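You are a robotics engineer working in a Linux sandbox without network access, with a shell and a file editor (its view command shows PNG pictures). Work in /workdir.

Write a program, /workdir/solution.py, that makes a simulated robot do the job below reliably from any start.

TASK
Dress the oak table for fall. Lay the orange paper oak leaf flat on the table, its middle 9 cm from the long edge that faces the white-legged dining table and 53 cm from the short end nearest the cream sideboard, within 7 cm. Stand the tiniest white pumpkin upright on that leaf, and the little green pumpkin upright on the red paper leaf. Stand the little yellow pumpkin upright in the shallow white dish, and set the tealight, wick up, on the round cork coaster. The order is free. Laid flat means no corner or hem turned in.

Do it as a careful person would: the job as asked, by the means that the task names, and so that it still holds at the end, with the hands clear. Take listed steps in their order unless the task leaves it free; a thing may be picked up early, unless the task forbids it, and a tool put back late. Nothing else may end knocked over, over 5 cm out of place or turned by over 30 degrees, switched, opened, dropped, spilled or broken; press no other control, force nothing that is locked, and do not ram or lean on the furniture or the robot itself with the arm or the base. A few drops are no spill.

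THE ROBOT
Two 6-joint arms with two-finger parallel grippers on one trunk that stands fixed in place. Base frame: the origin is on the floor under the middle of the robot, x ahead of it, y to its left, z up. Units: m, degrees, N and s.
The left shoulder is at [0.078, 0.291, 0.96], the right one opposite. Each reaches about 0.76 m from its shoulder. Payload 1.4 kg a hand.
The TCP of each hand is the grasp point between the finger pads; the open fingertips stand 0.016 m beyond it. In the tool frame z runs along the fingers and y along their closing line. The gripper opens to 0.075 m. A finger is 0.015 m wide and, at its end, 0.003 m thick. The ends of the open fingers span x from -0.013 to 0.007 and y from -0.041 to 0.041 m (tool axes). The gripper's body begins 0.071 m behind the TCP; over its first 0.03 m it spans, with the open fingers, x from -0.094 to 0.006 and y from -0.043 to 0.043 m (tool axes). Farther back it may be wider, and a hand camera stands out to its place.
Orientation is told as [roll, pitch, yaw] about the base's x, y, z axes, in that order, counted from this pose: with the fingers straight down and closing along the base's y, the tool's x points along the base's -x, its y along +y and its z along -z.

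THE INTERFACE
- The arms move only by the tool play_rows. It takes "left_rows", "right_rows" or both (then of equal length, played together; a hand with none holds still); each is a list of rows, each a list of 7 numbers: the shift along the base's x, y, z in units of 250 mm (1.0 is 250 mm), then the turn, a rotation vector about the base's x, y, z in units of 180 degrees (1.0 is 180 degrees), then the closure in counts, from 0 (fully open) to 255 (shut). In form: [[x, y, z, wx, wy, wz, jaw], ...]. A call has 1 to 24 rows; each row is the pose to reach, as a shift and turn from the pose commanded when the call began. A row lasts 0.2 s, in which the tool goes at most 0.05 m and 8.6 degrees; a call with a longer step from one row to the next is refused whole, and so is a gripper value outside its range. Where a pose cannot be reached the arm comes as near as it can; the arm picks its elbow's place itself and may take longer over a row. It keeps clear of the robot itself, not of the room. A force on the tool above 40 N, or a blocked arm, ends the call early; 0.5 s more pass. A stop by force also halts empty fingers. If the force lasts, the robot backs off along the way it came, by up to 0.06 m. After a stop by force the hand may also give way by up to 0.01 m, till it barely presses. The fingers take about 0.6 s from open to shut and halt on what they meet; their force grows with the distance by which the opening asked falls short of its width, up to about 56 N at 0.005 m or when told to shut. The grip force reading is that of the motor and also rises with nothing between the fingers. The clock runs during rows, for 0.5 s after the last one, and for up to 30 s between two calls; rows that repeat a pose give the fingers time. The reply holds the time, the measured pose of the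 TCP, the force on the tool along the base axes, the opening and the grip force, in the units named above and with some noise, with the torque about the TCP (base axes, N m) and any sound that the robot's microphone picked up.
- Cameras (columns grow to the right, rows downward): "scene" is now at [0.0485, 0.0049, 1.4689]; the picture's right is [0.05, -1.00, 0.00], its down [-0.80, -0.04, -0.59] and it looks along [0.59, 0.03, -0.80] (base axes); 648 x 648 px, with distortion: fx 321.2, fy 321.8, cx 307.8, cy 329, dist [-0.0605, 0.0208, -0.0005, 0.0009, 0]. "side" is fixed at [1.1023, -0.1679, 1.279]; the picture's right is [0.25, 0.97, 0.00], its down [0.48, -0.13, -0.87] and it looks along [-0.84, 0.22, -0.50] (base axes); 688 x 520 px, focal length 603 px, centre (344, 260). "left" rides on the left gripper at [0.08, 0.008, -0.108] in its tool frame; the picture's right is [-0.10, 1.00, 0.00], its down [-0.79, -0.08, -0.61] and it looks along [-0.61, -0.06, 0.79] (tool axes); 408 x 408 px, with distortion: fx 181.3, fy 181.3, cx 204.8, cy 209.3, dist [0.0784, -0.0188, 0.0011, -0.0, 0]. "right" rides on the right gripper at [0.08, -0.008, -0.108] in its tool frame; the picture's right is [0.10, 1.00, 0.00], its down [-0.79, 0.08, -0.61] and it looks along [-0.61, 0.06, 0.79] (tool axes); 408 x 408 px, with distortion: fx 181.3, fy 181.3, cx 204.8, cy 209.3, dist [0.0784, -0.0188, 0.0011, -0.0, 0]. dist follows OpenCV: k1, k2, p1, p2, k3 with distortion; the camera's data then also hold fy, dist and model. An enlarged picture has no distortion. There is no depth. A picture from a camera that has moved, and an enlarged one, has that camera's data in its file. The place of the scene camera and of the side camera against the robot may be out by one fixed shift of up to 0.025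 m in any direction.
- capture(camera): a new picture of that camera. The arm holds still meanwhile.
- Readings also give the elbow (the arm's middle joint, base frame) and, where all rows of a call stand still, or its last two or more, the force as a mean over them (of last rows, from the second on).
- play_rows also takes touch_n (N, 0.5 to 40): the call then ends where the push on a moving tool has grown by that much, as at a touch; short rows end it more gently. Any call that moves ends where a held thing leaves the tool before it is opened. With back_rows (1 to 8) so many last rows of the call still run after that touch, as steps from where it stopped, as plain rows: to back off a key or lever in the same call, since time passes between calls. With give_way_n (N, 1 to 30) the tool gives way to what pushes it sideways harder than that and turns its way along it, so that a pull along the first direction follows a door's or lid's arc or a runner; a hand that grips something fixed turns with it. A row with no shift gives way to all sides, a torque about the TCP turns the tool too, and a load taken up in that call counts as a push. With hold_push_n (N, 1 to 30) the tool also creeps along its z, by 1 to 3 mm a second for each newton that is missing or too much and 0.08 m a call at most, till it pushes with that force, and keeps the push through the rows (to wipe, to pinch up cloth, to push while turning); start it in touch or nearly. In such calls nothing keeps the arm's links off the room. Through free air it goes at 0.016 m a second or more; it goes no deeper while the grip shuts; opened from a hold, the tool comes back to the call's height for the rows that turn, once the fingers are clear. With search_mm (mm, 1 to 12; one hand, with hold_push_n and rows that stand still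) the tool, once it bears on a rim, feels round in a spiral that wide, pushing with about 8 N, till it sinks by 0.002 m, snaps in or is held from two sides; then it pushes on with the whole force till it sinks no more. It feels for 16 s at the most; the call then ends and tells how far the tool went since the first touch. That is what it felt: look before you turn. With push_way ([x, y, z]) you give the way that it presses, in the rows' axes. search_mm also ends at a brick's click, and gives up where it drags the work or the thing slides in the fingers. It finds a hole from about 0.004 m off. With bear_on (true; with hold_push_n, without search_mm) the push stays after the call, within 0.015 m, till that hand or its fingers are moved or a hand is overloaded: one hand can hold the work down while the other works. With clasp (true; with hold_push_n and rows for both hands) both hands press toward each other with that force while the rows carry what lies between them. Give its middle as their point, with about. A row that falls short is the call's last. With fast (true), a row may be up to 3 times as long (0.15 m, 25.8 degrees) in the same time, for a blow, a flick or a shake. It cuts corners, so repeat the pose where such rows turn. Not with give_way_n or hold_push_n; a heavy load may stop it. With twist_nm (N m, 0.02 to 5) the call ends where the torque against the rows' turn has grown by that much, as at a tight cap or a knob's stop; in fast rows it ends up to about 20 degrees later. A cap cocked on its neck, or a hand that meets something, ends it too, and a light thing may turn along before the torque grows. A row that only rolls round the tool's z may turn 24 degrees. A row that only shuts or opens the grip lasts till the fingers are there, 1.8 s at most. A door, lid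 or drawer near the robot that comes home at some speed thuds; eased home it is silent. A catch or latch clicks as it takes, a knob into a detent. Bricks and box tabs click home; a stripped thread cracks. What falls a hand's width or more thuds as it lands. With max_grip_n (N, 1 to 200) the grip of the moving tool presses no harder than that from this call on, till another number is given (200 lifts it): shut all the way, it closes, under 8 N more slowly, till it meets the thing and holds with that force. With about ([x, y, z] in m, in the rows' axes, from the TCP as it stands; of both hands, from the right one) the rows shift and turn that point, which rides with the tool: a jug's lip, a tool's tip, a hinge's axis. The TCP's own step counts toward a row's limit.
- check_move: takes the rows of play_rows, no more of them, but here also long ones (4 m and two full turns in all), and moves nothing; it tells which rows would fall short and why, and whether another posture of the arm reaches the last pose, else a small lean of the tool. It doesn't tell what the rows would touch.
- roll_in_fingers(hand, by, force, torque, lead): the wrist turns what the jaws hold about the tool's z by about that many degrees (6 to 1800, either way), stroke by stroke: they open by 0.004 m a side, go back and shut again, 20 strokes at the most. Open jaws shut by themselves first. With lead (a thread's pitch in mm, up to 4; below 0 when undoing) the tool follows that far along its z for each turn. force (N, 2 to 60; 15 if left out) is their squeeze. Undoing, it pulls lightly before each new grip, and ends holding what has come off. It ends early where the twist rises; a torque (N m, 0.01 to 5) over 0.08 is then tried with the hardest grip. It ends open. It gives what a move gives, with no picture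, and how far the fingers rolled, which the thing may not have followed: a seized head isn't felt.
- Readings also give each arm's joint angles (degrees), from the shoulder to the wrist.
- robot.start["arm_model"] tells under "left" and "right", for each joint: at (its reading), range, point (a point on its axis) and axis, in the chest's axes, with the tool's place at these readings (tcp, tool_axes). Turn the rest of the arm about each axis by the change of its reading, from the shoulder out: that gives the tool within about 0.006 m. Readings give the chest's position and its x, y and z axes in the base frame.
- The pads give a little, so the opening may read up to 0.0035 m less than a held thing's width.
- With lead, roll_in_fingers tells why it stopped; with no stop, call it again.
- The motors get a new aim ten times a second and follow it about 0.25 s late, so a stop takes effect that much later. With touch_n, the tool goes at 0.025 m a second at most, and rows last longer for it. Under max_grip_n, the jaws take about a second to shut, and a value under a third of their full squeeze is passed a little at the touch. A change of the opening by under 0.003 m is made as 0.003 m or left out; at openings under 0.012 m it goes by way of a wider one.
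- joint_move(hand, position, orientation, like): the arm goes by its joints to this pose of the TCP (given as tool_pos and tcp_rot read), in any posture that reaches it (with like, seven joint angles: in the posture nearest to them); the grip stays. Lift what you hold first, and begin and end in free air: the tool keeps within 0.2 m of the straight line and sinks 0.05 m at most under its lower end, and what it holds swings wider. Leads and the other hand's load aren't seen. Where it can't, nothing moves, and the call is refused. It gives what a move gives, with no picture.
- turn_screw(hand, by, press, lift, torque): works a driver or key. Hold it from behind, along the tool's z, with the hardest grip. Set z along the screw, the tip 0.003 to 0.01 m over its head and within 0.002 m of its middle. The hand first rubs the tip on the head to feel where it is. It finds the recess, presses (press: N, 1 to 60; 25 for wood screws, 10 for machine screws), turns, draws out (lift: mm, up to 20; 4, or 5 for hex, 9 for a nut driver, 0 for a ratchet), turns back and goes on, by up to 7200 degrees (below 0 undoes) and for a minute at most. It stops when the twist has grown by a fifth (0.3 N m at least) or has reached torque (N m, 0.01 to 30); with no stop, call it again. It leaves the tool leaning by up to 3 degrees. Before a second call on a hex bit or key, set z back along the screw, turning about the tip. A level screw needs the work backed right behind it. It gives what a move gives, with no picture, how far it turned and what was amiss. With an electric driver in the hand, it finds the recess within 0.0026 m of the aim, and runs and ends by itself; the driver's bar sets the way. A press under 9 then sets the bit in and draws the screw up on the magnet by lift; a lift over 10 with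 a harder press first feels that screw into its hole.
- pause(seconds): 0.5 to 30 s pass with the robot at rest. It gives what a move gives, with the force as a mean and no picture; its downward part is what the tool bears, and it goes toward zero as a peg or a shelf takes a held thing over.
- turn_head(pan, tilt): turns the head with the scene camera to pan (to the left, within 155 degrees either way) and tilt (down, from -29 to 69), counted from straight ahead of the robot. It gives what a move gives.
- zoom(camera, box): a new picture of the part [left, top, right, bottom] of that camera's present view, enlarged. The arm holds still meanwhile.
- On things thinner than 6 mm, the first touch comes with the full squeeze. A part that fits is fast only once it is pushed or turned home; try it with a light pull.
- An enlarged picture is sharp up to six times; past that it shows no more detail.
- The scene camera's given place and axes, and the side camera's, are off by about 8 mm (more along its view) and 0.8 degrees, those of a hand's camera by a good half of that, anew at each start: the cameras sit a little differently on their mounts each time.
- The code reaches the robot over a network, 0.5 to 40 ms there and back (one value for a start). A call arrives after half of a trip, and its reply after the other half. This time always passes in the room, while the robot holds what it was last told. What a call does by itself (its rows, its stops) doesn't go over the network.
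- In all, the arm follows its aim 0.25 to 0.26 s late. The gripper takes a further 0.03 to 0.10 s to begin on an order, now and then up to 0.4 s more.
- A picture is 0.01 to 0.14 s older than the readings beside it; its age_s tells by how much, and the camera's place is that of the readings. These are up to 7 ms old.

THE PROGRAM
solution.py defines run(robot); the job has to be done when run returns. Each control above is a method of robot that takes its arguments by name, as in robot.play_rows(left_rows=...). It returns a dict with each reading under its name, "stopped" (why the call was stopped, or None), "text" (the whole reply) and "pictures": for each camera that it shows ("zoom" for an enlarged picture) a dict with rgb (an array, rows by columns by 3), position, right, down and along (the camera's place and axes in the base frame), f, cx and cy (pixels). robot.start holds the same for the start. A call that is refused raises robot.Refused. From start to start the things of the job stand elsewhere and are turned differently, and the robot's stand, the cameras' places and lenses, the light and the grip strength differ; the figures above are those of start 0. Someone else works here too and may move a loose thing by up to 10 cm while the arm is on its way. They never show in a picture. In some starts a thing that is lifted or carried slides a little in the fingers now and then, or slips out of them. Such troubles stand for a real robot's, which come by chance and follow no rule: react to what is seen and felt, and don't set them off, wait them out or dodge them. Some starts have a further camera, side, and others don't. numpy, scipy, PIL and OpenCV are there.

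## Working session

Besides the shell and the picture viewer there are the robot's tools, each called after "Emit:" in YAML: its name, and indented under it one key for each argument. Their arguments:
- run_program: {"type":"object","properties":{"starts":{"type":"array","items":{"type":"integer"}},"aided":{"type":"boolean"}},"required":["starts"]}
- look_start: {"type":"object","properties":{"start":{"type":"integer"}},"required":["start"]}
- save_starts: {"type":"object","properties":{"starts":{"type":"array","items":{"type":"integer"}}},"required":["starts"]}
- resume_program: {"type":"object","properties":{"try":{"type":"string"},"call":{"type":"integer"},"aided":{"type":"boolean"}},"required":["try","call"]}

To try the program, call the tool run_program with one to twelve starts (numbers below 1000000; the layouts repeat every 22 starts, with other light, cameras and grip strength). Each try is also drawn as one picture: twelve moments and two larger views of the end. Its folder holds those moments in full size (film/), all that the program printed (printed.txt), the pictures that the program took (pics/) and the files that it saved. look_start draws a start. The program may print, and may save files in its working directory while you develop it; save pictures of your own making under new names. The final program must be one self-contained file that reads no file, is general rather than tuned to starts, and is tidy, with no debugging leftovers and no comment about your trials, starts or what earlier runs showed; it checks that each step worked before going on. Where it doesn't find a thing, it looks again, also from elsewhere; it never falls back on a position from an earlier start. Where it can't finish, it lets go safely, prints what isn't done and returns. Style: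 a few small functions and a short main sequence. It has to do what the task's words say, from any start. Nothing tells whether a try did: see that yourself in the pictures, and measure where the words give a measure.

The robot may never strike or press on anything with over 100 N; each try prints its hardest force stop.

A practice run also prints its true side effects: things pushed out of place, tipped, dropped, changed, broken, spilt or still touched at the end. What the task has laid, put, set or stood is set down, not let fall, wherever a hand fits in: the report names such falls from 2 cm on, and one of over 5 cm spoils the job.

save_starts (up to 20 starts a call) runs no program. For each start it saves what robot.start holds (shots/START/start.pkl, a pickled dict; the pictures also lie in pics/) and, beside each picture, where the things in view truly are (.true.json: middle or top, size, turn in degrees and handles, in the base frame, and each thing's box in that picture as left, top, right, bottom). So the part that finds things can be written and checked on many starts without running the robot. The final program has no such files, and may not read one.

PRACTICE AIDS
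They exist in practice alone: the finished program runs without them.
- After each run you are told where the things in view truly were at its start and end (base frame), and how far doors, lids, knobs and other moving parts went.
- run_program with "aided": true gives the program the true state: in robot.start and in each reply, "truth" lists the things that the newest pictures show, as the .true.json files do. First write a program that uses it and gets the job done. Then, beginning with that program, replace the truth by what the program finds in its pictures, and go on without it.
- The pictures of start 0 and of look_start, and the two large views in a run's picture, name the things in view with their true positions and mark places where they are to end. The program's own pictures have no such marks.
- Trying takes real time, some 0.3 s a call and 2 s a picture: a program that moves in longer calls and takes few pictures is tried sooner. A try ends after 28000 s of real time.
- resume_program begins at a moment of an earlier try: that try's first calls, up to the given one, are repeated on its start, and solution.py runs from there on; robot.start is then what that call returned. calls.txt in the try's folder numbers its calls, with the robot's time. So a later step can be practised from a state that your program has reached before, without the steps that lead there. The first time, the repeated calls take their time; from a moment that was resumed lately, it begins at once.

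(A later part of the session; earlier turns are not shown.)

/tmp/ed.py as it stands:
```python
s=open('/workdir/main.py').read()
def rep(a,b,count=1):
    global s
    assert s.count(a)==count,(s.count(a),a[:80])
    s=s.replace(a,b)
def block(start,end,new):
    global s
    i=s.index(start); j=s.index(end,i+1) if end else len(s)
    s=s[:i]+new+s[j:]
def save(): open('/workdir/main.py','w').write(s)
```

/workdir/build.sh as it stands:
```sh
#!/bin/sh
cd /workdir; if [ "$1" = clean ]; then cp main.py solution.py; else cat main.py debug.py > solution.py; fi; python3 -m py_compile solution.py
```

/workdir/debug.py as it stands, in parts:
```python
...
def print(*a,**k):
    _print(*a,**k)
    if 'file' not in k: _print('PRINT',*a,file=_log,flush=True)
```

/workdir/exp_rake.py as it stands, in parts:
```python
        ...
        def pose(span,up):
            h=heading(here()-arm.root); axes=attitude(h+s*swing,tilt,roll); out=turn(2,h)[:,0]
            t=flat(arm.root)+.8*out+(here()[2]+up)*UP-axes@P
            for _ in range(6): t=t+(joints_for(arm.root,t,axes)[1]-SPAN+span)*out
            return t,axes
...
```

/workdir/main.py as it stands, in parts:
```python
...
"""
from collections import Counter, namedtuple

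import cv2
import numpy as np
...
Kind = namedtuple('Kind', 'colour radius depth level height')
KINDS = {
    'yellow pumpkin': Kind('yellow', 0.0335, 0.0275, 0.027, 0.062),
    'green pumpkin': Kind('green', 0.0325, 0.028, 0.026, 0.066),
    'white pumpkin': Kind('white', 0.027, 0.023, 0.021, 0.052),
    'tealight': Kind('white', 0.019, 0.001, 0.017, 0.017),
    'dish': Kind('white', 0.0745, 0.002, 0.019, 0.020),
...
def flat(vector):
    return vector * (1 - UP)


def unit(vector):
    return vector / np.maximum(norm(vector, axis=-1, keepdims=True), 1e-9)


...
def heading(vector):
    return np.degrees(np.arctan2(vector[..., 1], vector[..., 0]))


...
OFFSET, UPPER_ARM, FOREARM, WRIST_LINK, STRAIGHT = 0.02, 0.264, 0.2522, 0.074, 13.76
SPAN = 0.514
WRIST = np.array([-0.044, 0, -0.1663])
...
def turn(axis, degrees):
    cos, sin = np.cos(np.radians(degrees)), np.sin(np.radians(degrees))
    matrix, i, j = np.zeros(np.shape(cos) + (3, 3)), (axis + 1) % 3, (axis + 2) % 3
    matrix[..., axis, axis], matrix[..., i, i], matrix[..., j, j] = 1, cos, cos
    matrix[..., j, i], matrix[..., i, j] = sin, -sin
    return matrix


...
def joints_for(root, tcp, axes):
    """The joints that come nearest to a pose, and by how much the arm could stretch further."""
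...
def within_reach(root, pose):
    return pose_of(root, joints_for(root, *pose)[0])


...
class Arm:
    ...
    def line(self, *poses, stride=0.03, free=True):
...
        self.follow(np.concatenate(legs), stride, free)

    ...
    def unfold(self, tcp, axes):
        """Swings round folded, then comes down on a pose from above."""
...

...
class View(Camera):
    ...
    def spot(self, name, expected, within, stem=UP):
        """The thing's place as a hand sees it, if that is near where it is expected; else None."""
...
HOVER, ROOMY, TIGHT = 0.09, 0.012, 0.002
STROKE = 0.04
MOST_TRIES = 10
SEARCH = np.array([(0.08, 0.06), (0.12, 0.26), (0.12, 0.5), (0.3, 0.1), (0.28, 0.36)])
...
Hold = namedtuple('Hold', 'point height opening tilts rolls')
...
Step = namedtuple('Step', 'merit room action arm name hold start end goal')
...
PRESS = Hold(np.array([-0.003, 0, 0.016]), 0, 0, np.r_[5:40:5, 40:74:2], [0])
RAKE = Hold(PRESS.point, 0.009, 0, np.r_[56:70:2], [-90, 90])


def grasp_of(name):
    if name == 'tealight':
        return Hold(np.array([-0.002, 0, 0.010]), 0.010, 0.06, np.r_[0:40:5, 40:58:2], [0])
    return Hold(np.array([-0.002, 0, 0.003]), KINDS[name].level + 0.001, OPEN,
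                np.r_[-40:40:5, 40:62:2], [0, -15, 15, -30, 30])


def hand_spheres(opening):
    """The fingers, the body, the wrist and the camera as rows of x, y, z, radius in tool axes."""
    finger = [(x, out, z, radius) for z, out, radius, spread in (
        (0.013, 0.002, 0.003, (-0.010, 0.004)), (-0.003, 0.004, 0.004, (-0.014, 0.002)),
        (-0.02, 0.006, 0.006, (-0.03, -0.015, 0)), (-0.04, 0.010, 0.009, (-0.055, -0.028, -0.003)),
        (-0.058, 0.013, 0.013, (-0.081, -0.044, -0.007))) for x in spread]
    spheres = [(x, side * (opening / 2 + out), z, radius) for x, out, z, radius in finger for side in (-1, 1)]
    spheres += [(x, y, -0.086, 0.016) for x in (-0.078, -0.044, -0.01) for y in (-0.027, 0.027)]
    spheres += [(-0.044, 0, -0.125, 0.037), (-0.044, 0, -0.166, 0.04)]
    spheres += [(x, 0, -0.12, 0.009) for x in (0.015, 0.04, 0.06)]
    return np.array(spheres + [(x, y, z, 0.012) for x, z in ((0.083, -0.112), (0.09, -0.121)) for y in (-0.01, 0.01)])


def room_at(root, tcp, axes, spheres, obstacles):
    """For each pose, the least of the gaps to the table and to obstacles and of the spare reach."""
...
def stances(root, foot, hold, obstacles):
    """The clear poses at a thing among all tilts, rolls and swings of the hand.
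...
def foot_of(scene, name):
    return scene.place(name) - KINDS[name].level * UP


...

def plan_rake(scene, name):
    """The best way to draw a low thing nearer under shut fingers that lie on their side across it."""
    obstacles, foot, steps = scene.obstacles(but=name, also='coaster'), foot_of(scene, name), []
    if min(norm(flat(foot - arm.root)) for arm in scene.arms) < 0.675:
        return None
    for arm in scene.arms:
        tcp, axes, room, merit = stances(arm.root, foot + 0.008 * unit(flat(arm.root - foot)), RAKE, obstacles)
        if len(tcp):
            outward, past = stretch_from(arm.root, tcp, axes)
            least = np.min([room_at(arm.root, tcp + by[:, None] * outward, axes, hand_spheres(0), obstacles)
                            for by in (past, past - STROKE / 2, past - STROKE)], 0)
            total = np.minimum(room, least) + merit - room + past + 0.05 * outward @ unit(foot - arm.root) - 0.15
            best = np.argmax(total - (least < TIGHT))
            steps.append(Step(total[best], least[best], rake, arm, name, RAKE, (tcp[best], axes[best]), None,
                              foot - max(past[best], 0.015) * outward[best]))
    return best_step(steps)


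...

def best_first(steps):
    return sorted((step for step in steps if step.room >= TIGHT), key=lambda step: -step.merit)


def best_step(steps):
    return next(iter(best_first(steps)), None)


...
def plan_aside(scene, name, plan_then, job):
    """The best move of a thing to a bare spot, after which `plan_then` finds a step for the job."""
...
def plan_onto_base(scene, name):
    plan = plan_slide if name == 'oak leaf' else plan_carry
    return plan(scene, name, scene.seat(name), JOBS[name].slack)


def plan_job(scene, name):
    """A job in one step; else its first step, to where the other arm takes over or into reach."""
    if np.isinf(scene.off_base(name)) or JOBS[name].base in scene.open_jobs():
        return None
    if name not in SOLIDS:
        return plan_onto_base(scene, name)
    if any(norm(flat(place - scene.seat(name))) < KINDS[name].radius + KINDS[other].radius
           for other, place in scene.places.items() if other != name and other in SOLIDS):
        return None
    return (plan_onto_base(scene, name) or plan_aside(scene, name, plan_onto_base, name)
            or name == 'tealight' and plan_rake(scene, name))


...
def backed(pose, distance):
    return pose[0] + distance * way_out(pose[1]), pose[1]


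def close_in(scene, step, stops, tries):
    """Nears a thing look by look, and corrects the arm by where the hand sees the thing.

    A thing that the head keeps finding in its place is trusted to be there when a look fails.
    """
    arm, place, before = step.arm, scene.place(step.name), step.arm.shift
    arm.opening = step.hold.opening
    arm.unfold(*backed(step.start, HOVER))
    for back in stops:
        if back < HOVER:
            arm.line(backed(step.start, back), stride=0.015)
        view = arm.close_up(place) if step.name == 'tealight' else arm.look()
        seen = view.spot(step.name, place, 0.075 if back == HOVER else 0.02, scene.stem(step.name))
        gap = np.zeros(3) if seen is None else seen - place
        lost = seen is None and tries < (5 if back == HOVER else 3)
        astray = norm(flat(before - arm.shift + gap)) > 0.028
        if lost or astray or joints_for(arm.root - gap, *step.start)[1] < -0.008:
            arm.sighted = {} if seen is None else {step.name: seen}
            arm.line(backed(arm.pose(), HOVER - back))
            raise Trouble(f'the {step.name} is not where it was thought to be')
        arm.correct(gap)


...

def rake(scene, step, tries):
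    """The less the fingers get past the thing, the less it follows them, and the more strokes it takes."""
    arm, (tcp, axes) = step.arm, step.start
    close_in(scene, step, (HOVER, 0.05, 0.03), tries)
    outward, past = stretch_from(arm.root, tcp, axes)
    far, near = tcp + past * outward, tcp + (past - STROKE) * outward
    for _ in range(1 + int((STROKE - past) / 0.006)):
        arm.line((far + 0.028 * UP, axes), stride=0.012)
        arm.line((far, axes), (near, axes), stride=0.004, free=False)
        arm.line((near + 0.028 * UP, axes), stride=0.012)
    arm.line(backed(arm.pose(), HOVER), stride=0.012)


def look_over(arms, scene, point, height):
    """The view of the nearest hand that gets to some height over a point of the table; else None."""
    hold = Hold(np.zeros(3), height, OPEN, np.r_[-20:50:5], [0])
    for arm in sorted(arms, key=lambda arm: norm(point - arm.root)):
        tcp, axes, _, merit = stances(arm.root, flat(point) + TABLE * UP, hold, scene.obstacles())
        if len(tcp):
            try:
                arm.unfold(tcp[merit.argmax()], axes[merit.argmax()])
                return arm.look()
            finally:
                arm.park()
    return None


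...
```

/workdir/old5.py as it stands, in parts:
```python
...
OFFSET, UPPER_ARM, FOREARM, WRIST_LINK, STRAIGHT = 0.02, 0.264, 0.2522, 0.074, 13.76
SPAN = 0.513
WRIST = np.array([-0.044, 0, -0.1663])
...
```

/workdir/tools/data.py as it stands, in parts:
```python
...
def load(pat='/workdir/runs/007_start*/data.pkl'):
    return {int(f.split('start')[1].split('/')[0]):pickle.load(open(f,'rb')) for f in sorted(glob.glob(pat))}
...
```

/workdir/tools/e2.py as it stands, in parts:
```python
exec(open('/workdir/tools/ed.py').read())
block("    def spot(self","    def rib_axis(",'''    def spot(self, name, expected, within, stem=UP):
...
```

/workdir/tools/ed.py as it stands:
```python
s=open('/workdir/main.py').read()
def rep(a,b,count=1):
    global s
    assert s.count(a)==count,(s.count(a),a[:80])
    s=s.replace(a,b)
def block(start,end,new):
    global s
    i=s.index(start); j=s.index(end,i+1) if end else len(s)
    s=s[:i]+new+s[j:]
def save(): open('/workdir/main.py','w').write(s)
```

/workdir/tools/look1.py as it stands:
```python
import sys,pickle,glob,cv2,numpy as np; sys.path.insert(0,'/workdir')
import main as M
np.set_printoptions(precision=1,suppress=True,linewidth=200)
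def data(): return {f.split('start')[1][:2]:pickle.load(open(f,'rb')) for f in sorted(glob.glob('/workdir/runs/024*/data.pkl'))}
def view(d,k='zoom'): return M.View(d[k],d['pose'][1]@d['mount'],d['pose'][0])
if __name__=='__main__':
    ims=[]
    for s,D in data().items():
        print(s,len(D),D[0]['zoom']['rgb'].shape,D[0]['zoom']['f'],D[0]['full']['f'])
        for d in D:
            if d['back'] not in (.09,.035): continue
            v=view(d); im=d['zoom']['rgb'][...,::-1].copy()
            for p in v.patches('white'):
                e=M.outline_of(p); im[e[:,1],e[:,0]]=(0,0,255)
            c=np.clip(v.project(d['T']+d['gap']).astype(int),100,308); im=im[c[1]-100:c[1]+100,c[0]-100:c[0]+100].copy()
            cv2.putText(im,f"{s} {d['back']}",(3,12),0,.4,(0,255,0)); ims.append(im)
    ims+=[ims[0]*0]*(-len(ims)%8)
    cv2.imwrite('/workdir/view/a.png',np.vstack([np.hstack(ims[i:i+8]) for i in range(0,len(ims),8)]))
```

```bash
cd /workdir && grep -E "RES|STOP|spot" runs/033_start10/log.txt | cut -c1-170
```

```text
[35 266s]   spot white pumpkin (array([ 4.1, 26. , -6. ]), 'dz -7.0', 'vs true', array([-1., 11.]))
[37 268s]   spot white pumpkin (array([ 2.5, -3.5, -0.3]), 'dz -1.4', 'vs true', array([ -3., -19.]))
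[39 269s]   spot white pumpkin (array([-0.7, -1.9,  0.7]), 'dz -0.4', 'vs true', array([ -6., -17.]))
RES parked 57
[63 310s]   spot tealight (array([ 1.6, 13.5, 23.5]), 'dz 23.8', 'vs true', array([-4., -2.]))
[66 311s]   spot tealight (array([-2.6,  2.3, -5. ]), 'dz -4.7', 'vs true', array([ -8., -13.]))
RES 70 tilt 68 swing 15 span 0.495 elbow 46.9 tip 755.4 z -3.2 armD 770.8 true tip 757.4 0
RES 73 tilt 68 swing 15 span 0.5 elbow 43.6 tip 759.9 z -1.9 armD 774.4 true tip 760.9 0
RES 76 tilt 68 swing 15 span 0.504 elbow 39.4 tip 764.7 z -1.9 armD 779.2 true tip 765.8 0
RES 79 tilt 68 swing 15 span 0.508 elbow 33.8 tip 769.2 z -2.5 armD 782.7 true tip 769.3 0
RES 82 tilt 68 swing 15 span 0.511 elbow 30.1 tip 771.6 z -3.4 armD 783.7 true tip 770.2 0
RES 85 tilt 68 swing 15 span 0.513 elbow 28.2 tip 772.6 z -3.7 armD 783.7 true tip 770.2 0
RES 88 tilt 68 swing 15 span 0.515 elbow 23.6 tip 772.0 z -14.3 armD 783.7 true tip 770.2 0
[93 346s]   spot tealight (array([ 0.3, -2.7,  3.2]), 'dz 3.4', 'vs true', array([ -5., -18.]))
RES 97 tilt 72 swing 15 span 0.508 elbow 34.6 tip 772.8 z -5.1 armD 785.5 true tip 772.9 0
RES 100 tilt 72 swing 15 span 0.511 elbow 31.7 tip 774.8 z -5.3 armD 786.8 true tip 774.2 0
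RES 103 tilt 72 swing 15 span 0.513 elbow 25.9 tip 777.8 z -6.8 armD 786.8 true tip 774.2 0
RES 106 tilt 72 swing 15 span 0.515 elbow 22.8 tip 778.0 z -11.7 armD 786.8 true tip 774.2 0
[111 375s]   spot tealight (array([ 0.2, -0.6, -0.5]), 'dz -0.3', 'vs true', array([ -5., -16.]))
RES 115 tilt 76 swing 15 span 0.511 elbow 30.5 tip 777.5 z -6.4 armD 790.0 true tip 777.3 0
RES 118 tilt 76 swing 15 span 0.513 elbow 27.2 tip 779.3 z -7.0 armD 790.0 true tip 777.3 0
RES 121 tilt 76 swing 15 span 0.515 elbow 21.6 tip 781.2 z -9.0 armD 790.0 true tip 777.3 0
```

```bash
cd /workdir
cat > tools/look3.py <<'EOF'
import sys; sys.path.insert(0,'/workdir/tools')
from look1 import *
E=[]
for s,D in data().items():
    for i in range(0,len(D),5):
        P=[]
        for d in D[i:i+5]:
            v=view(d); x=v.spot('tealight',d['T']+d['gap'],.02)
            if x is not None and M.norm(x-d['T']-d['gap'])<.009: P.append((v.eye,x-d['T']))
        e,x=np.array(P).transpose(1,0,2); e=e-e.mean(0); x=x-x.mean(0); E.append((e*x).sum()/(e*e).sum()); print(s,len(P),round(E[-1]*100,1),end=' | ')
print(np.mean(E),np.std(E)/len(E)**.5)
EOF
python3 tools/look3.py; python3 -c "
import json,glob
for t in json.load(open(sorted(glob.glob('/workdir/shots/0/pics/*scene*.true.json'))[0])):
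    if 'tealight' in str(t)[:60]: print(t)"
```

```text
46 5 2.9 | 46 5 0.9 | 46 5 1.7 | 58 4 3.3 | 65 3 2.6 | 65 5 2.0 | 65 5 0.7 | 65 5 1.2 | 71 5 0.9 | 71 5 2.6 | 71 5 0.5 | 71 5 1.8 | 0.017591040790249392 0.0025930509679439866
```

```bash
cd /workdir && cat > /tmp/e.py <<'EOF'
exec(open('/workdir/tools/ed.py').read())
rep("Kind('white', 0.019, 0.001, 0.017, 0.017)","Kind('white', 0.0193, 0.001, 0.017, 0.017)")
rep("SPAN = 0.514","SPAN = 0.513")
rep("STROKE = 0.04\n","")
rep("RAKE = Hold(PRESS.point, 0.009, 0, np.r_[56:70:2], [-90, 90])\n","")
rep("def hand_spheres(opening):",'''def push_of(name):
    """The shut fingers lie on their side, so that their straight edge stands beside the thing."""
    return Hold(np.array([0.016 + KINDS[name].radius, 0, 0.003]), 0.016, 0, np.r_[44:76:2], [-90, 90])


def hand_spheres(opening):''')
block("def plan_rake(","def best_first(",'''def plan_push(scene, name):
    """The best way to push a thing that no hand can grip toward an arm and away from the clutter.

    At the very end of the arm's reach the fingers get less far past the thing than they should.
    """
    hold, foot, clutter = push_of(name), foot_of(scene, name), cKDTree(scene.clutter)
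    if any(len(stances(arm.root, foot, grasp_of(name), clutter).tcp) for arm in scene.arms):
        return None
    obstacles, steps = scene.obstacles(but=name, also='coaster'), []

    def ease(places):
        reach = np.min([norm(flat(places - arm.root), axis=-1) for arm in scene.arms], 0)
        return np.minimum(clutter.query(places)[0], 0.08) - np.maximum(reach, 0.66)

    for arm, short, length in product(scene.arms, (0, 0.005, 0.01, 0.015, 0.02), (0.04, 0.08)):
        root = arm.root + short * unit(foot - arm.root)
        tcp, axes, room, merit = stances(root, foot, hold, obstacles)
        if len(tcp):
            way = [pushed(root, tcp, axes, share * length) for share in (0.5, 1)]
            feet = [foot + flat(place - tcp) for place, _ in way]
            least = np.min([room, *(room_at(root, *pose, hand_spheres(0), obstacles) for pose in way),
                            *(obstacles.query(place)[0] - KINDS[name].radius for place in feet)], 0)
            gain = ease(feet[-1]) - ease(foot)
            total = least + merit - room + 0.4 * gain - 0.5 * short - 0.05 * length - 0.15
            best = np.argmax(total - (least < TIGHT))
            if gain[best] > 0.005:
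                steps.append(Step(total[best], least[best], push, arm, name, hold, (tcp[best], axes[best]),
                                  tuple(part[best] for part in way[-1]), feet[-1][best]))
    return best_step(steps)


def pushed(root, tcp, axes, length):
    """Where a push ends: it bends round the arm's root, and stays within reach."""
    ahead = tcp + length * axes[..., 0]
    return within_reach(root, (ahead, turn(2, heading(ahead - root) - heading(tcp - root)) @ axes))


''')
rep("""    return (plan_onto_base(scene, name) or plan_aside(scene, name, plan_onto_base, name)
            or name == 'tealight' and plan_rake(scene, name))""","""    return (plan_onto_base(scene, name) or plan_aside(scene, name, plan_onto_base, name)
            or plan_push(scene, name))""")
rep("from collections import Counter, namedtuple\n","from collections import Counter, namedtuple\nfrom itertools import product\n")
block("def rake(","def look_over(",'''def push(scene, step, tries):
    close_in(scene, step, (HOVER, 0.04), tries)
    step.arm.line(step.start, stride=0.008)
    step.arm.line(step.end, stride=0.005, free=False)
    step.arm.line(backed(step.arm.pose(), HOVER), stride=0.012)


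''')
rep("""    arm.opening = step.hold.opening
    arm.unfold(*backed(step.start, HOVER))""","""    least_spare = min(joints_for(arm.root, *step.start)[1], 0) - 0.008
    arm.opening = step.hold.opening
    arm.unfold(*backed(step.start, HOVER))""")
rep("joints_for(arm.root - gap, *step.start)[1] < -0.008:","joints_for(arm.root - gap, *step.start)[1] < least_spare:")
save()
EOF
python3 /tmp/e.py && ./build.sh; cat tools/off2.py | head -50
```

```text
from off import *
refs=pickle.load(open('/workdir/tools/refs.pkl','rb'))
for s in map(int,sys.argv[1:]) if len(sys.argv)>1 else range(22):
    sc=layout(s,refs[{10:10,14:36,11:36,17:36}.get(s,43)]); t=time.time()
    out,left=play(sc); print(s,f'{time.time()-t:.0f}s',' | '.join(out),'LEFT '+str(left) if left else '',flush=True)
```

```bash
cd /workdir; ls; wc -l main.py solution.py; cat build.sh; cat debug.py
```

```text
__pycache__
build.sh
debug.py
exp_drag.py
exp_look.py
exp_rake.py
exp_sag.py
exp_tip.py
main.py
old1.py
old3.py
old4.py
old5.py
pics
runs
shots
solution.py
start0
tools
view
  1141 main.py
  1197 solution.py
  2338 total
#!/bin/sh
cd /workdir; if [ "$1" = clean ]; then cp main.py solution.py; else cat main.py debug.py > solution.py; fi; python3 -m py_compile solution.py


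# ================= dev only =================
import time as _time, pickle as _pickle
np.set_printoptions(precision=1, suppress=True, linewidth=200)
_NAMES={'little yellow pumpkin':'yellow pumpkin','little green pumpkin':'green pumpkin','tiny white pumpkin':'white pumpkin','tealight':'tealight','white candle dish':'dish','coaster':'coaster','paper oak leaf':'oak leaf','red paper leaf':'red leaf'}
_T={}; _R=[None]; _log=open('log.txt','w')
def _p(*a): print(*a,file=_log,flush=True)
class _Robot:
    def __init__(s,r): s.r=r; s.start=r.start; s.Refused=r.Refused; s.n=0; s.t=0; s.pics=[]
    def __getattr__(s,k):
        f=getattr(s.r,k)
        def g(**kw):
            r=f(**kw); s.n+=1; s.t=r.get('time',s.t)
            for t in r.get('truth',()) or ():
                if t['name'] in _NAMES and 'centre' in t: _T[_NAMES[t['name']]]=(np.array(t['centre']),t.get('tilt'))
            if r.get('stopped'): _p('  STOPPED',s.n,r['stopped'][:90])
            if 'sound' in r and r['sound']: _p('  SOUND',s.n,r['sound'])
            if k=='zoom': s.last=r['pictures']['zoom']
            return r
        return g
def _wrap(owner,name,after):
    f=getattr(owner,name) if owner else globals()[name]
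    def g(*a,**k):
        r=f(*a,**k); after(r,*a,**k); return r
    setattr(owner,name,g) if owner else globals().__setitem__(name,g)
def _at(): return f'[{_R[0].n} {_R[0].t:.0f}s]'
def _err(n,p): return ((p-_T[n][0])[:2]*1000).round(0) if n in _T else ''
def _survey(sc,head,arms):
    _p(_at(),'survey shift',(head.shift[2]*1000).round(),*[(a.shift*1000).round() for a in arms],' '.join(f"{n[:3]}{_err(n,p)}" for n,p in sc.places.items()),'MISSING',[n for n in KINDS if n not in sc.places],'off',{n[:3]:round(min(sc.off_base(n),9)*1000) for n in JOBS},'tilts',{n[:3]:t[1] for n,t in _T.items() if t[1]},'tipped',{n[:3]:int(angle_of(a[2])) for n,a in sc.tipped.items()})
_wrap(Head,'survey',_survey)
def _step(st,sc,tries):
    if st:
        z=st.start[1][:,2]; _p(_at(),'STEP',st.action.__name__,st.name,st.arm.side,f'room {st.room*1000:.0f} tilt {np.degrees(np.arccos(-z[2])):.0f} roll {np.degrees(np.arctan2(st.start[1][2,1],-st.start[1][2,0])):.0f}','from',st.start[0]*1000,'to',st.goal*1000)
_wrap(None,'next_step',_step)
def _follow(r,arm,way,stride=0.03,free=True):
    want=pose_of(arm.root,np.array(way[-1])); p=arm.pose()
    _p(_at(),'   move' if free else '   touch',f'z {p[0][2]*1000:.1f}','err',(p[0]-want[0])*1000,'dq',(arm.joints()-way[-1]).round(2).tolist(),'F',arm.reply[arm.side+'_wrist_force'],f'w {arm.width()*1000:.1f}')
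_wrap(Arm,'follow',_follow)
_wrap(Arm,'set_fingers',lambda r,arm,o:_p(_at(),'  fingers',o,f'w {arm.width()*1000:.1f}',arm.reply[arm.side+'_grip_force'],'fr',arm.friction.round(2).tolist()))
_wrap(Arm,'feel_down',lambda r,arm,*a,**k:_p(_at(),'  felt',r,f'z {arm.pose()[0][2]*1000:.1f}'))
_wrap(None,'mount_error',lambda r,*a:_p(_at(),'  mount',None if r is None else r*1000))
def _spot(r,v,name,expected,*a,**k):
    _p(_at(),'  spot',name,None if r is None else ((r-expected)*1000,f'dz {(r[2]-TABLE-KINDS[name].level)*1000:.1f}','vs true',_err(name,r)))
_VERBOSE=True
_wrap(View,'stem_of',lambda r,v,kind,place:_p(_at(),'  stem',kind.colour,(r*100).round(),int(angle_of(r[2]))))
_wrap(View,'spot',_spot)
_run=run
def run(robot):
    _R[0]=_Robot(robot); t=_time.time()
    _run(_R[0]); _p('real',_time.time()-t)
_print=print
def print(*a,**k):
    _print(*a,**k)
    if 'file' not in k: _print('PRINT',*a,file=_log,flush=True)
```

```bash
cd /workdir; sed -n 1,420p main.py
```

```text
"""Dresses the oak table for fall.

The head camera surveys the table, the next job within reach is planned round the other things,
and a hand camera guides the last centimetres. The next survey shows whether the job has held;
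if it has not, it is planned anew. Lengths are in metres, angles in degrees.
"""
from collections import Counter, namedtuple
from itertools import product

import cv2
import numpy as np
from numpy.linalg import norm
from scipy import ndimage
from scipy.optimize import least_squares
from scipy.spatial import cKDTree
from scipy.spatial.transform import Rotation

# ------------------------------------------------------------------ the job

TABLE = 0.78
LEAF_FROM_EDGE, LEAF_FROM_END = 0.09, 0.53
TIPPED = 25
UP = np.array([0.0, 0.0, 1.0])

# A thing's outline is a spheroid (radius, half its depth) whose middle is `level` over its foot.
Kind = namedtuple('Kind', 'colour radius depth level height')
KINDS = {
    'yellow pumpkin': Kind('yellow', 0.0335, 0.0275, 0.027, 0.062),
    'green pumpkin': Kind('green', 0.0325, 0.028, 0.026, 0.066),
    'white pumpkin': Kind('white', 0.027, 0.023, 0.021, 0.052),
    'tealight': Kind('white', 0.0193, 0.001, 0.017, 0.017),
    'dish': Kind('white', 0.0745, 0.002, 0.019, 0.020),
    'coaster': Kind('cork', 0.05, 0.003, 0.004, 0.006),
    'oak leaf': Kind('orange', 0.065, 0, 0, 0),
    'red leaf': Kind('red', 0.065, 0, 0, 0),
}
PUMPKINS = ('white pumpkin', 'green pumpkin', 'yellow pumpkin')
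SOLIDS = ('tealight', *PUMPKINS)

# Where a thing belongs, how high that seat is, how far off its middle the thing may be aimed
# and within what distance it counts as in place. Far jobs come first, while the way is free.
Job = namedtuple('Job', 'base seat slack within')
JOBS = {
    'tealight': Job('coaster', 0.006, 0.028, 0.034),
    'green pumpkin': Job('red leaf', 0.0, 0.021, 0.030),
    'oak leaf': Job('leaf spot', 0.0, 0.036, 0.045),
    'white pumpkin': Job('oak leaf', 0.0, 0.021, 0.030),
    'yellow pumpkin': Job('dish', 0.006, 0.007, 0.025),
}


class Trouble(Exception):
    """A step has not gone as planned."""


def flat(vector):
    return vector * (1 - UP)


def unit(vector):
    return vector / np.maximum(norm(vector, axis=-1, keepdims=True), 1e-9)


def angle_of(cosine):
    return np.degrees(np.arccos(np.clip(cosine, -1, 1)))


def heading(vector):
    return np.degrees(np.arctan2(vector[..., 1], vector[..., 0]))


# ------------------------------------------------------------------ the arms
# Joints from the arm's root on: azimuth, shoulder, elbow, wrist pitch, wrist sway, roll.

ROOTS = {'left': np.array([0.06, 0.3, 0.96]), 'right': np.array([0.06, -0.3, 0.96])}
OFFSET, UPPER_ARM, FOREARM, WRIST_LINK, STRAIGHT = 0.02, 0.264, 0.2522, 0.074, 13.76
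SPAN = 0.513
WRIST = np.array([-0.044, 0, -0.1663])
FINGERS_DOWN = np.diag([-1.0, 1.0, -1.0])
JOINT_LOW = np.array([-140, -84, 0, -84, -84, -114])
JOINT_HIGH = np.array([140, 114, 135, 84, 84, 114])
FOLDED = np.array([0.0, -10, 95, 70, 0, 0])
OPEN, GRIP_FORCE = 0.075, 10
FRICTION = np.array([0.2, 0.7, 0.45, 0.42, 0.25, 0.25])


def turn(axis, degrees):
    cos, sin = np.cos(np.radians(degrees)), np.sin(np.radians(degrees))
    matrix, i, j = np.zeros(np.shape(cos) + (3, 3)), (axis + 1) % 3, (axis + 2) % 3
    matrix[..., axis, axis], matrix[..., i, i], matrix[..., j, j] = 1, cos, cos
    matrix[..., j, i], matrix[..., i, j] = sin, -sin
    return matrix


def attitude(yaw, tilt, roll=0.0):
    """Tool axes with the fingers tilted from straight down toward the heading `yaw`."""
    return turn(2, yaw) @ turn(1, -tilt) @ FINGERS_DOWN @ turn(2, roll)


def joints_for(root, tcp, axes):
    """The joints that come nearest to a pose, and by how much the arm could stretch further."""
    wrist = tcp + axes @ WRIST - root
    azimuth = heading(wrist)
    local = turn(2, -azimuth) @ axes
    pitch = np.arctan2(-local[..., 2, 2], local[..., 0, 2])
    out = norm(wrist[..., :2], axis=-1) - OFFSET - WRIST_LINK * np.cos(pitch)
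    up = wrist[..., 2] + WRIST_LINK * np.sin(pitch)
    span = np.clip(np.hypot(out, up), 0.1, SPAN)
    bend = np.arccos((span ** 2 - UPPER_ARM ** 2 - FOREARM ** 2) / (2 * UPPER_ARM * FOREARM))
    shoulder = np.arctan2(out, up) - np.arcsin(FOREARM * np.sin(bend) / span)
    elbow = bend + np.radians(STRAIGHT)
    rest = [shoulder, elbow, pitch + np.pi / 2 - shoulder - elbow,
            np.arcsin(np.clip(local[..., 1, 2], -1, 1)),
            np.arctan2(local[..., 1, 0], local[..., 1, 1])]
    return np.stack([azimuth, *np.degrees(rest)], -1), SPAN - np.hypot(out, up)


def links(root, joints):
    """The places of the elbow, the pitch joint and the wrist."""
    azimuth, shoulder, elbow, pitch = np.moveaxis(joints, -1, 0)[:4]
    plane = turn(2, azimuth)
    places = [root + OFFSET * plane[..., 0]]
    for length, lean in ((UPPER_ARM, shoulder), (FOREARM, shoulder + elbow - STRAIGHT),
                         (WRIST_LINK, shoulder + elbow + pitch)):
        places.append(places[-1] + length * (plane @ turn(1, lean))[..., 2])
    return places[1:]


def pose_of(root, joints):
    axes = (turn(2, joints[..., 0]) @ turn(1, joints[..., 1:4].sum(-1) - 90)
            @ turn(2, joints[..., 4]) @ turn(1, 90) @ turn(2, joints[..., 5]))
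    return links(root, joints)[-1] - axes @ WRIST, axes


def within_reach(root, pose):
    return pose_of(root, joints_for(root, *pose)[0])


def swing_from(start, end):
    """The rotation vectors that take tool axes into other ones."""
    return Rotation.from_matrix(end @ np.swapaxes(start, -1, -2)).as_rotvec()


def between(start, end, count=12):
    """Poses along the straight way from one pose to another."""
    share = np.linspace(0, 1, count)[:, None]
    return (start[0] + share * (end[0] - start[0]),
            Rotation.from_rotvec(share * swing_from(start[1], end[1])).as_matrix() @ start[1])


def rows_needed(start, end, stride, degrees):
    return np.maximum(norm(end[0] - start[0], axis=-1) / stride,
                      np.degrees(norm(swing_from(start[1], end[1]), axis=-1)) / degrees)


class Arm:
    """One arm. Its aim leads each joint by that joint's friction, which it learns as it moves.

    Its readings are shifted so that its camera sees things where the head camera does.
    """

    def __init__(self, robot, side):
        self.robot, self.side, self.reply = robot, side, robot.start
        self.shift, self.mount, self.sighted = np.zeros(3), np.zeros(3), {}
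        self.aim, self.wanted = self.pose(), self.joints()
        self.opening, self.friction = OPEN, FRICTION.copy()

    @property
    def root(self):
        return ROOTS[self.side] + self.shift

    def pose(self):
        angles = self.reply[self.side + '_tcp_rot']
        axes = Rotation.from_euler('xyz', angles, degrees=True).as_matrix() @ FINGERS_DOWN
        return self.reply[self.side + '_tool_pos'] + self.shift, axes

    def correct(self, gap):
        self.shift, self.aim = self.shift - gap, (self.aim[0] - gap, self.aim[1])

    def agree_with(self, places):
        """Takes it for its own error if the head has found a thing near where the hand last saw it."""
        for name in set(self.sighted) & set(places):
            if norm(flat(gap := self.sighted[name] - places[name])) < 0.075:
                self.correct(gap)
        self.sighted = {}

    def joints(self):
        return joints_for(self.root, *self.pose())[0]

    def width(self):
        return self.reply[self.side + '_width']

    def play(self, postures, **options):
        """Commands joint postures row by row, with rows put in where a step would be too long."""
        aims = [self.aim]
        for pose in zip(*pose_of(self.root, postures)):
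            count = 2 + int(rows_needed(aims[-1], pose, 0.048, 8.3))
            aims += [*zip(*between(aims[-1], pose, count))][1:]
        jaw = round(255 * (1 - self.opening / OPEN))
        for first in range(1, len(aims), 24):
            batch = aims[first:first + 24]
            options[self.side + '_rows'] = [
                np.r_[(tcp - self.aim[0]) / 0.25, swing_from(self.aim[1], axes) / np.pi].tolist() + [jaw]
                for tcp, axes in batch]
            self.reply, self.aim = self.robot.play_rows(**options), batch[-1]
            if self.reply['stopped']:
                self.aim, self.wanted = self.pose(), self.joints()
                raise Trouble(f'the {self.side} arm {self.reply["stopped"]}')

    def follow(self, waypoints, stride=0.03, free=True):
        """Goes through joint postures, by at most `stride` a row; not `free` means near a touch.

        The straighter the elbow, the slower it goes: there a quick hand strays from its readings.
        """
        corners = [self.joints() if free else self.wanted, *waypoints]
        corners = np.clip(corners, JOINT_LOW - 3, JOINT_HIGH + 3)
        fine = np.concatenate([np.linspace(a, b, 10) for a, b in zip(corners, corners[1:])])
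        rows = rows_needed(pose_of(self.root, fine[:-1]), pose_of(self.root, fine[1:]), stride, 5)
        rows = np.r_[0, np.maximum(rows, abs(np.diff(420 / (fine[:, 2] - STRAIGHT)))).cumsum()]
        marks = np.linspace(0, rows[-1], int(rows[-1]) + 2)
        path = np.transpose([np.interp(marks, rows, joint) for joint in fine.T])
        ways = np.clip(np.diff(path, axis=0) / 0.06, -1, 1)
        self.wanted = path[-1]
        self.play(path[1:] + self.friction * ways)
        if free:
            if norm(self.pose()[0] - pose_of(self.root, self.wanted)[0]) > 0.025:
                raise Trouble(f'the {self.side} arm has fallen short')
            short = np.clip(self.wanted - self.joints(), -0.5, 0.5) * np.trunc(ways[-1])
            self.friction = np.clip(self.friction + 0.3 * short, FRICTION / 2, 1.6 * FRICTION)

    def line(self, *poses, stride=0.03, free=True):
        start = self.pose() if free else pose_of(self.root, self.wanted)
        legs = [joints_for(self.root, *between(a, b))[0][1:] for a, b in zip((start, *poses), poses)]
        self.follow(np.concatenate(legs), stride, free)

    def feel_down(self, depth, step=0.003):
        """Sinks in small steps until the hand is held up; says whether it was."""
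        tcp, axes = pose_of(self.root, self.wanted)
        lags = [self.pose()[0][2] - tcp[2]]
        for sunk in np.arange(step, depth + step, step):
            self.line((tcp - sunk * UP, axes), free=False)
            lags.append(self.pose()[0][2] - (tcp[2] - sunk))
            if len(lags) > 2 and lags[-1] - lags[-3] > 1.4 * step and lags[-1] > step:
                return True
        return False

    def set_fingers(self, opening):
        """Eases the aim to where the arm is, then moves the fingers."""
        self.wanted = self.joints()
        self.play(self.wanted[None])
        self.opening = opening
        self.play(self.wanted[None], max_grip_n=GRIP_FORCE)

    def holds(self):
        return self.opening == 0 and self.width() > 0.02 and self.reply[self.side + '_grip_force'] > 2

    def unfold(self, tcp, axes):
        """Swings round folded, then comes down on a pose from above."""
        above = joints_for(self.root, tcp + 0.05 * UP, axes)[0]
        self.follow([np.r_[above[0], FOLDED[1:]], above, joints_for(self.root, tcp, axes)[0]])

    def park(self, aside=125):
        """Lets go, setting down what it still holds; rises, folds and swings out of the head's view."""
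        if self.holds():
            self.feel_down(0.15)
        if self.opening == 0:
            self.set_fingers(OPEN)
        tcp, axes = self.pose()
        high = flat(tcp) + max(TABLE + 0.17, tcp[2]) * UP
        rise = joints_for(self.root, *between((tcp, axes), (high, axes)))[0]
        aside *= np.sign(ROOTS[self.side][1])
        self.follow([*rise, np.r_[rise[-1, 0], FOLDED[1:]], np.r_[aside, FOLDED[1:]]])
        self.restate_aim()

    def restate_aim(self):
        """Commands the aim outright, so that the robot surely counts the next rows from it."""
        self.aim = pose_of(self.root, self.wanted)
        angles = Rotation.from_matrix(self.aim[1] @ FINGERS_DOWN).as_euler('xyz', degrees=True)
        self.reply = self.robot.joint_move(hand=self.side, position=(self.aim[0] - self.shift).tolist(),
                                           orientation=angles.tolist())

    def picture(self, box=(0, 0, 408, 408)):
        return zoom(self.robot, self.side, box)

    def check_camera(self):
        """Parks in stages, and measures how the camera sits on its mount by what stays dark."""
        pictures = []
        for aside in (75, 100, 125):
            self.park(aside)
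            pictures.append(self.picture((104, 150, 304, 350)))
        grey = np.max([picture['rgb'].mean(2) for picture in pictures], 0)
        self.mount = mount_error(Camera(pictures[-1]), grey, *self.pose(), self.width())

    def look(self, box=(0, 0, 408, 408)):
        tcp, axes = self.pose()
        return View(self.picture(box), self.shift + axes @ self.mount, tcp)

    def close_up(self, place, half=72):
        whole = Camera(self.picture(), self.shift)
        pixel = np.clip(206 + (whole.project(place) - whole.centre) * 181 / whole.focal, half, 408 - half)
        return self.look([*(pixel - half), *(pixel + half)])


# ------------------------------------------------------------------ seeing
# Colours are log(R/G), log(G/B) and log brightness, less those of the table's wood.
# Each has a rule for its pixels, its typical hue and how far a patch may be from that.

COLOURS = {
    'white': (lambda a, b, v: (a + 0.6 * b < -0.075) & (b < 0.04) & (a > -0.3) & (v > -0.6),
              (-0.12, -0.09), 0.09),
    'green': (lambda a, b, v: (a - 0.5 * b < -0.13) & (b > 0.05) & (v > -1.3), (-0.18, 0.23), 0.12),
    'yellow': (lambda a, b, v: (b > 0.25) & (a < 0.12 + 0.15 * b) & (a > -0.05), (0.09, 0.72), 0.22),
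    'cork': (lambda a, b, v: (b + 0.5 * a > 0.16) & (a > -0.02) & (a < 0.28) & (v > -0.8),
             (0.08, 0.28), 0.08),
    'orange': (lambda a, b, v: (a + 0.5 * b > 0.18) & (a < 0.34) & (v > -0.6), (0.2, 0.29), 0.1),
    'red': (lambda a, b, v: (a > 0.3) & (v > -0.8), (0.54, 0.18), 0.18),
}
Sighting = namedtuple('Sighting', 'quality place')


def by_quality(sightings):
    return sorted(sightings, key=lambda sighting: -sighting.quality)


def disc(size):
    return cv2.getStructuringElement(cv2.MORPH_ELLIPSE, (size, size))


def pieces(mask):
    count, labels, stats, _ = cv2.connectedComponentsWithStats(cv2.morphologyEx(mask, cv2.MORPH_OPEN, disc(3)))
    return [labels == i for i in range(1, count) if stats[i, cv2.CC_STAT_AREA] > 25]


def local_mean(image, mask):
    weight = np.float32(mask)[..., None]
    return cv2.blur(image * weight, (15, 15)) / (cv2.blur(weight, (15, 15))[..., None] + 1e-6)


def outline_of(mask):
    contours = cv2.findContours(mask.astype(np.uint8), cv2.RETR_EXTERNAL, cv2.CHAIN_APPROX_NONE)[0]
    return max(contours, key=len)[:, 0]


def zoom(robot, camera, box):
    return robot.zoom(camera=camera, box=[float(side) for side in box])['pictures']['zoom']


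class Camera:
    """The geometry of an undistorted picture whose stated place is out by `shift`."""

    def __init__(self, picture, shift=0):
        self.eye = np.array(picture['position']) + shift
        self.axes = np.array([picture['right'], picture['down'], picture['along']])
        self.focal, self.centre = picture['f'], np.array([picture['cx'], picture['cy']])

    def rays(self, pixels):
        slopes = (pixels - self.centre) / self.focal
        return unit(np.concatenate([slopes, np.ones_like(slopes[..., :1])], -1) @ self.axes)

    def on_plane(self, pixels, height=TABLE):
        rays = self.rays(pixels)
        return self.eye + rays * (height - self.eye[2]) / np.minimum(rays[..., 2:], -1e-3)

    def project(self, points):
        local = (points - self.eye) @ self.axes.T
        return self.centre + self.focal * local[..., :2] / np.maximum(local[..., 2:], 1e-3)

    def sample(self, image, points, outside):
        pixels = self.project(points).astype(np.float32)
        return cv2.remap(image, pixels, None, cv2.INTER_LINEAR, borderValue=(outside,) * 3)


class View(Camera):
    """A picture with its colours set against the wood that shows round a given point."""

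    def __init__(self, picture, shift, around):
        super().__init__(picture, shift)
        log = np.log(cv2.GaussianBlur(picture['rgb'].astype(np.float32), (0, 0), 0.8) + 4)
        a, b, v = log[..., 0] - log[..., 1], log[..., 1] - log[..., 2], log.mean(2)
        ground = self.on_plane(np.dstack(np.indices(a.shape)[::-1]))
        wood = ((norm(flat(ground - around), axis=2) < 0.3) & (v > 4.1)
                & (a > 0.08) & (a < 0.3) & (b > 0.06) & (b < 0.35))
        self.tone = np.dstack([a, b, v])
        self.tone -= np.median(self.tone[wood], 0) if wood.any() else np.float32([0.19, 0.19, 5])
        robot = (self.tone[..., 2] < -0.9) & (self.tone[..., 1] < 0)
        self.blind = np.pad(cv2.dilate(robot.astype(np.uint8), disc(7))[2:-2, 2:-2], 2,
                            constant_values=1)

    def patches(self, colour):
        """Masks of a colour, each reaching to where the hue is halfway to that of its surroundings."""
        rule, typical, tolerance = COLOURS[colour]
        hue, mask = self.tone[..., :2], rule(*self.tone.transpose(2, 0, 1)).astype(np.uint8)
        mask = sum((patch for patch in pieces(mask) if norm(np.median(hue[patch], 0) - typical) < tolerance),
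                   np.zeros_like(mask))
        wide = cv2.dilate(mask, disc(7))
        own, other = (norm(hue - local_mean(hue, part), axis=2) for part in (mask, 1 - wide))
        return pieces(mask | wide & (own < other))

    def find(self, name, expected=None, height_doubt=0.001):
        """All that looks like the thing, the best first."""
        kind, patches = KINDS[name], self.patches(KINDS[name].colour)
        if kind.height:
            found = [each for patch in patches for each in self.fit_round(patch, kind, expected, height_doubt)]
        else:
            found = self.fit_leaves(patches, kind)
        return by_quality(found)

    def open_edge(self, patch):
        """A patch's outline, but for where the robot or the picture's border cuts it."""
        edge = outline_of(patch)
        return edge[self.blind[edge[:, 1], edge[:, 0]] == 0]

    def fit_leaves(self, patches, kind):
        """A leaf is the hull of a large patch and the small ones near it, since it may be covered."""
        edges = [self.on_plane(outline_of(patch))[:, :2].astype(np.float32) for patch in patches]
        for edge in (edge for edge in edges if 0.0015 < cv2.contourArea(edge) < 0.016):
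            near = [other for other in edges if norm(other - edge.mean(0), axis=1).max() < 0.13]
            hull = cv2.moments(cv2.convexHull(np.concatenate([edge, *near])))
            middle = np.array([hull['m10'] / hull['m00'], hull['m01'] / hull['m00'], TABLE])
            yield Sighting(1 - 2 * abs(np.sqrt(hull['m00'] / np.pi) / kind.radius - 1), middle)
```

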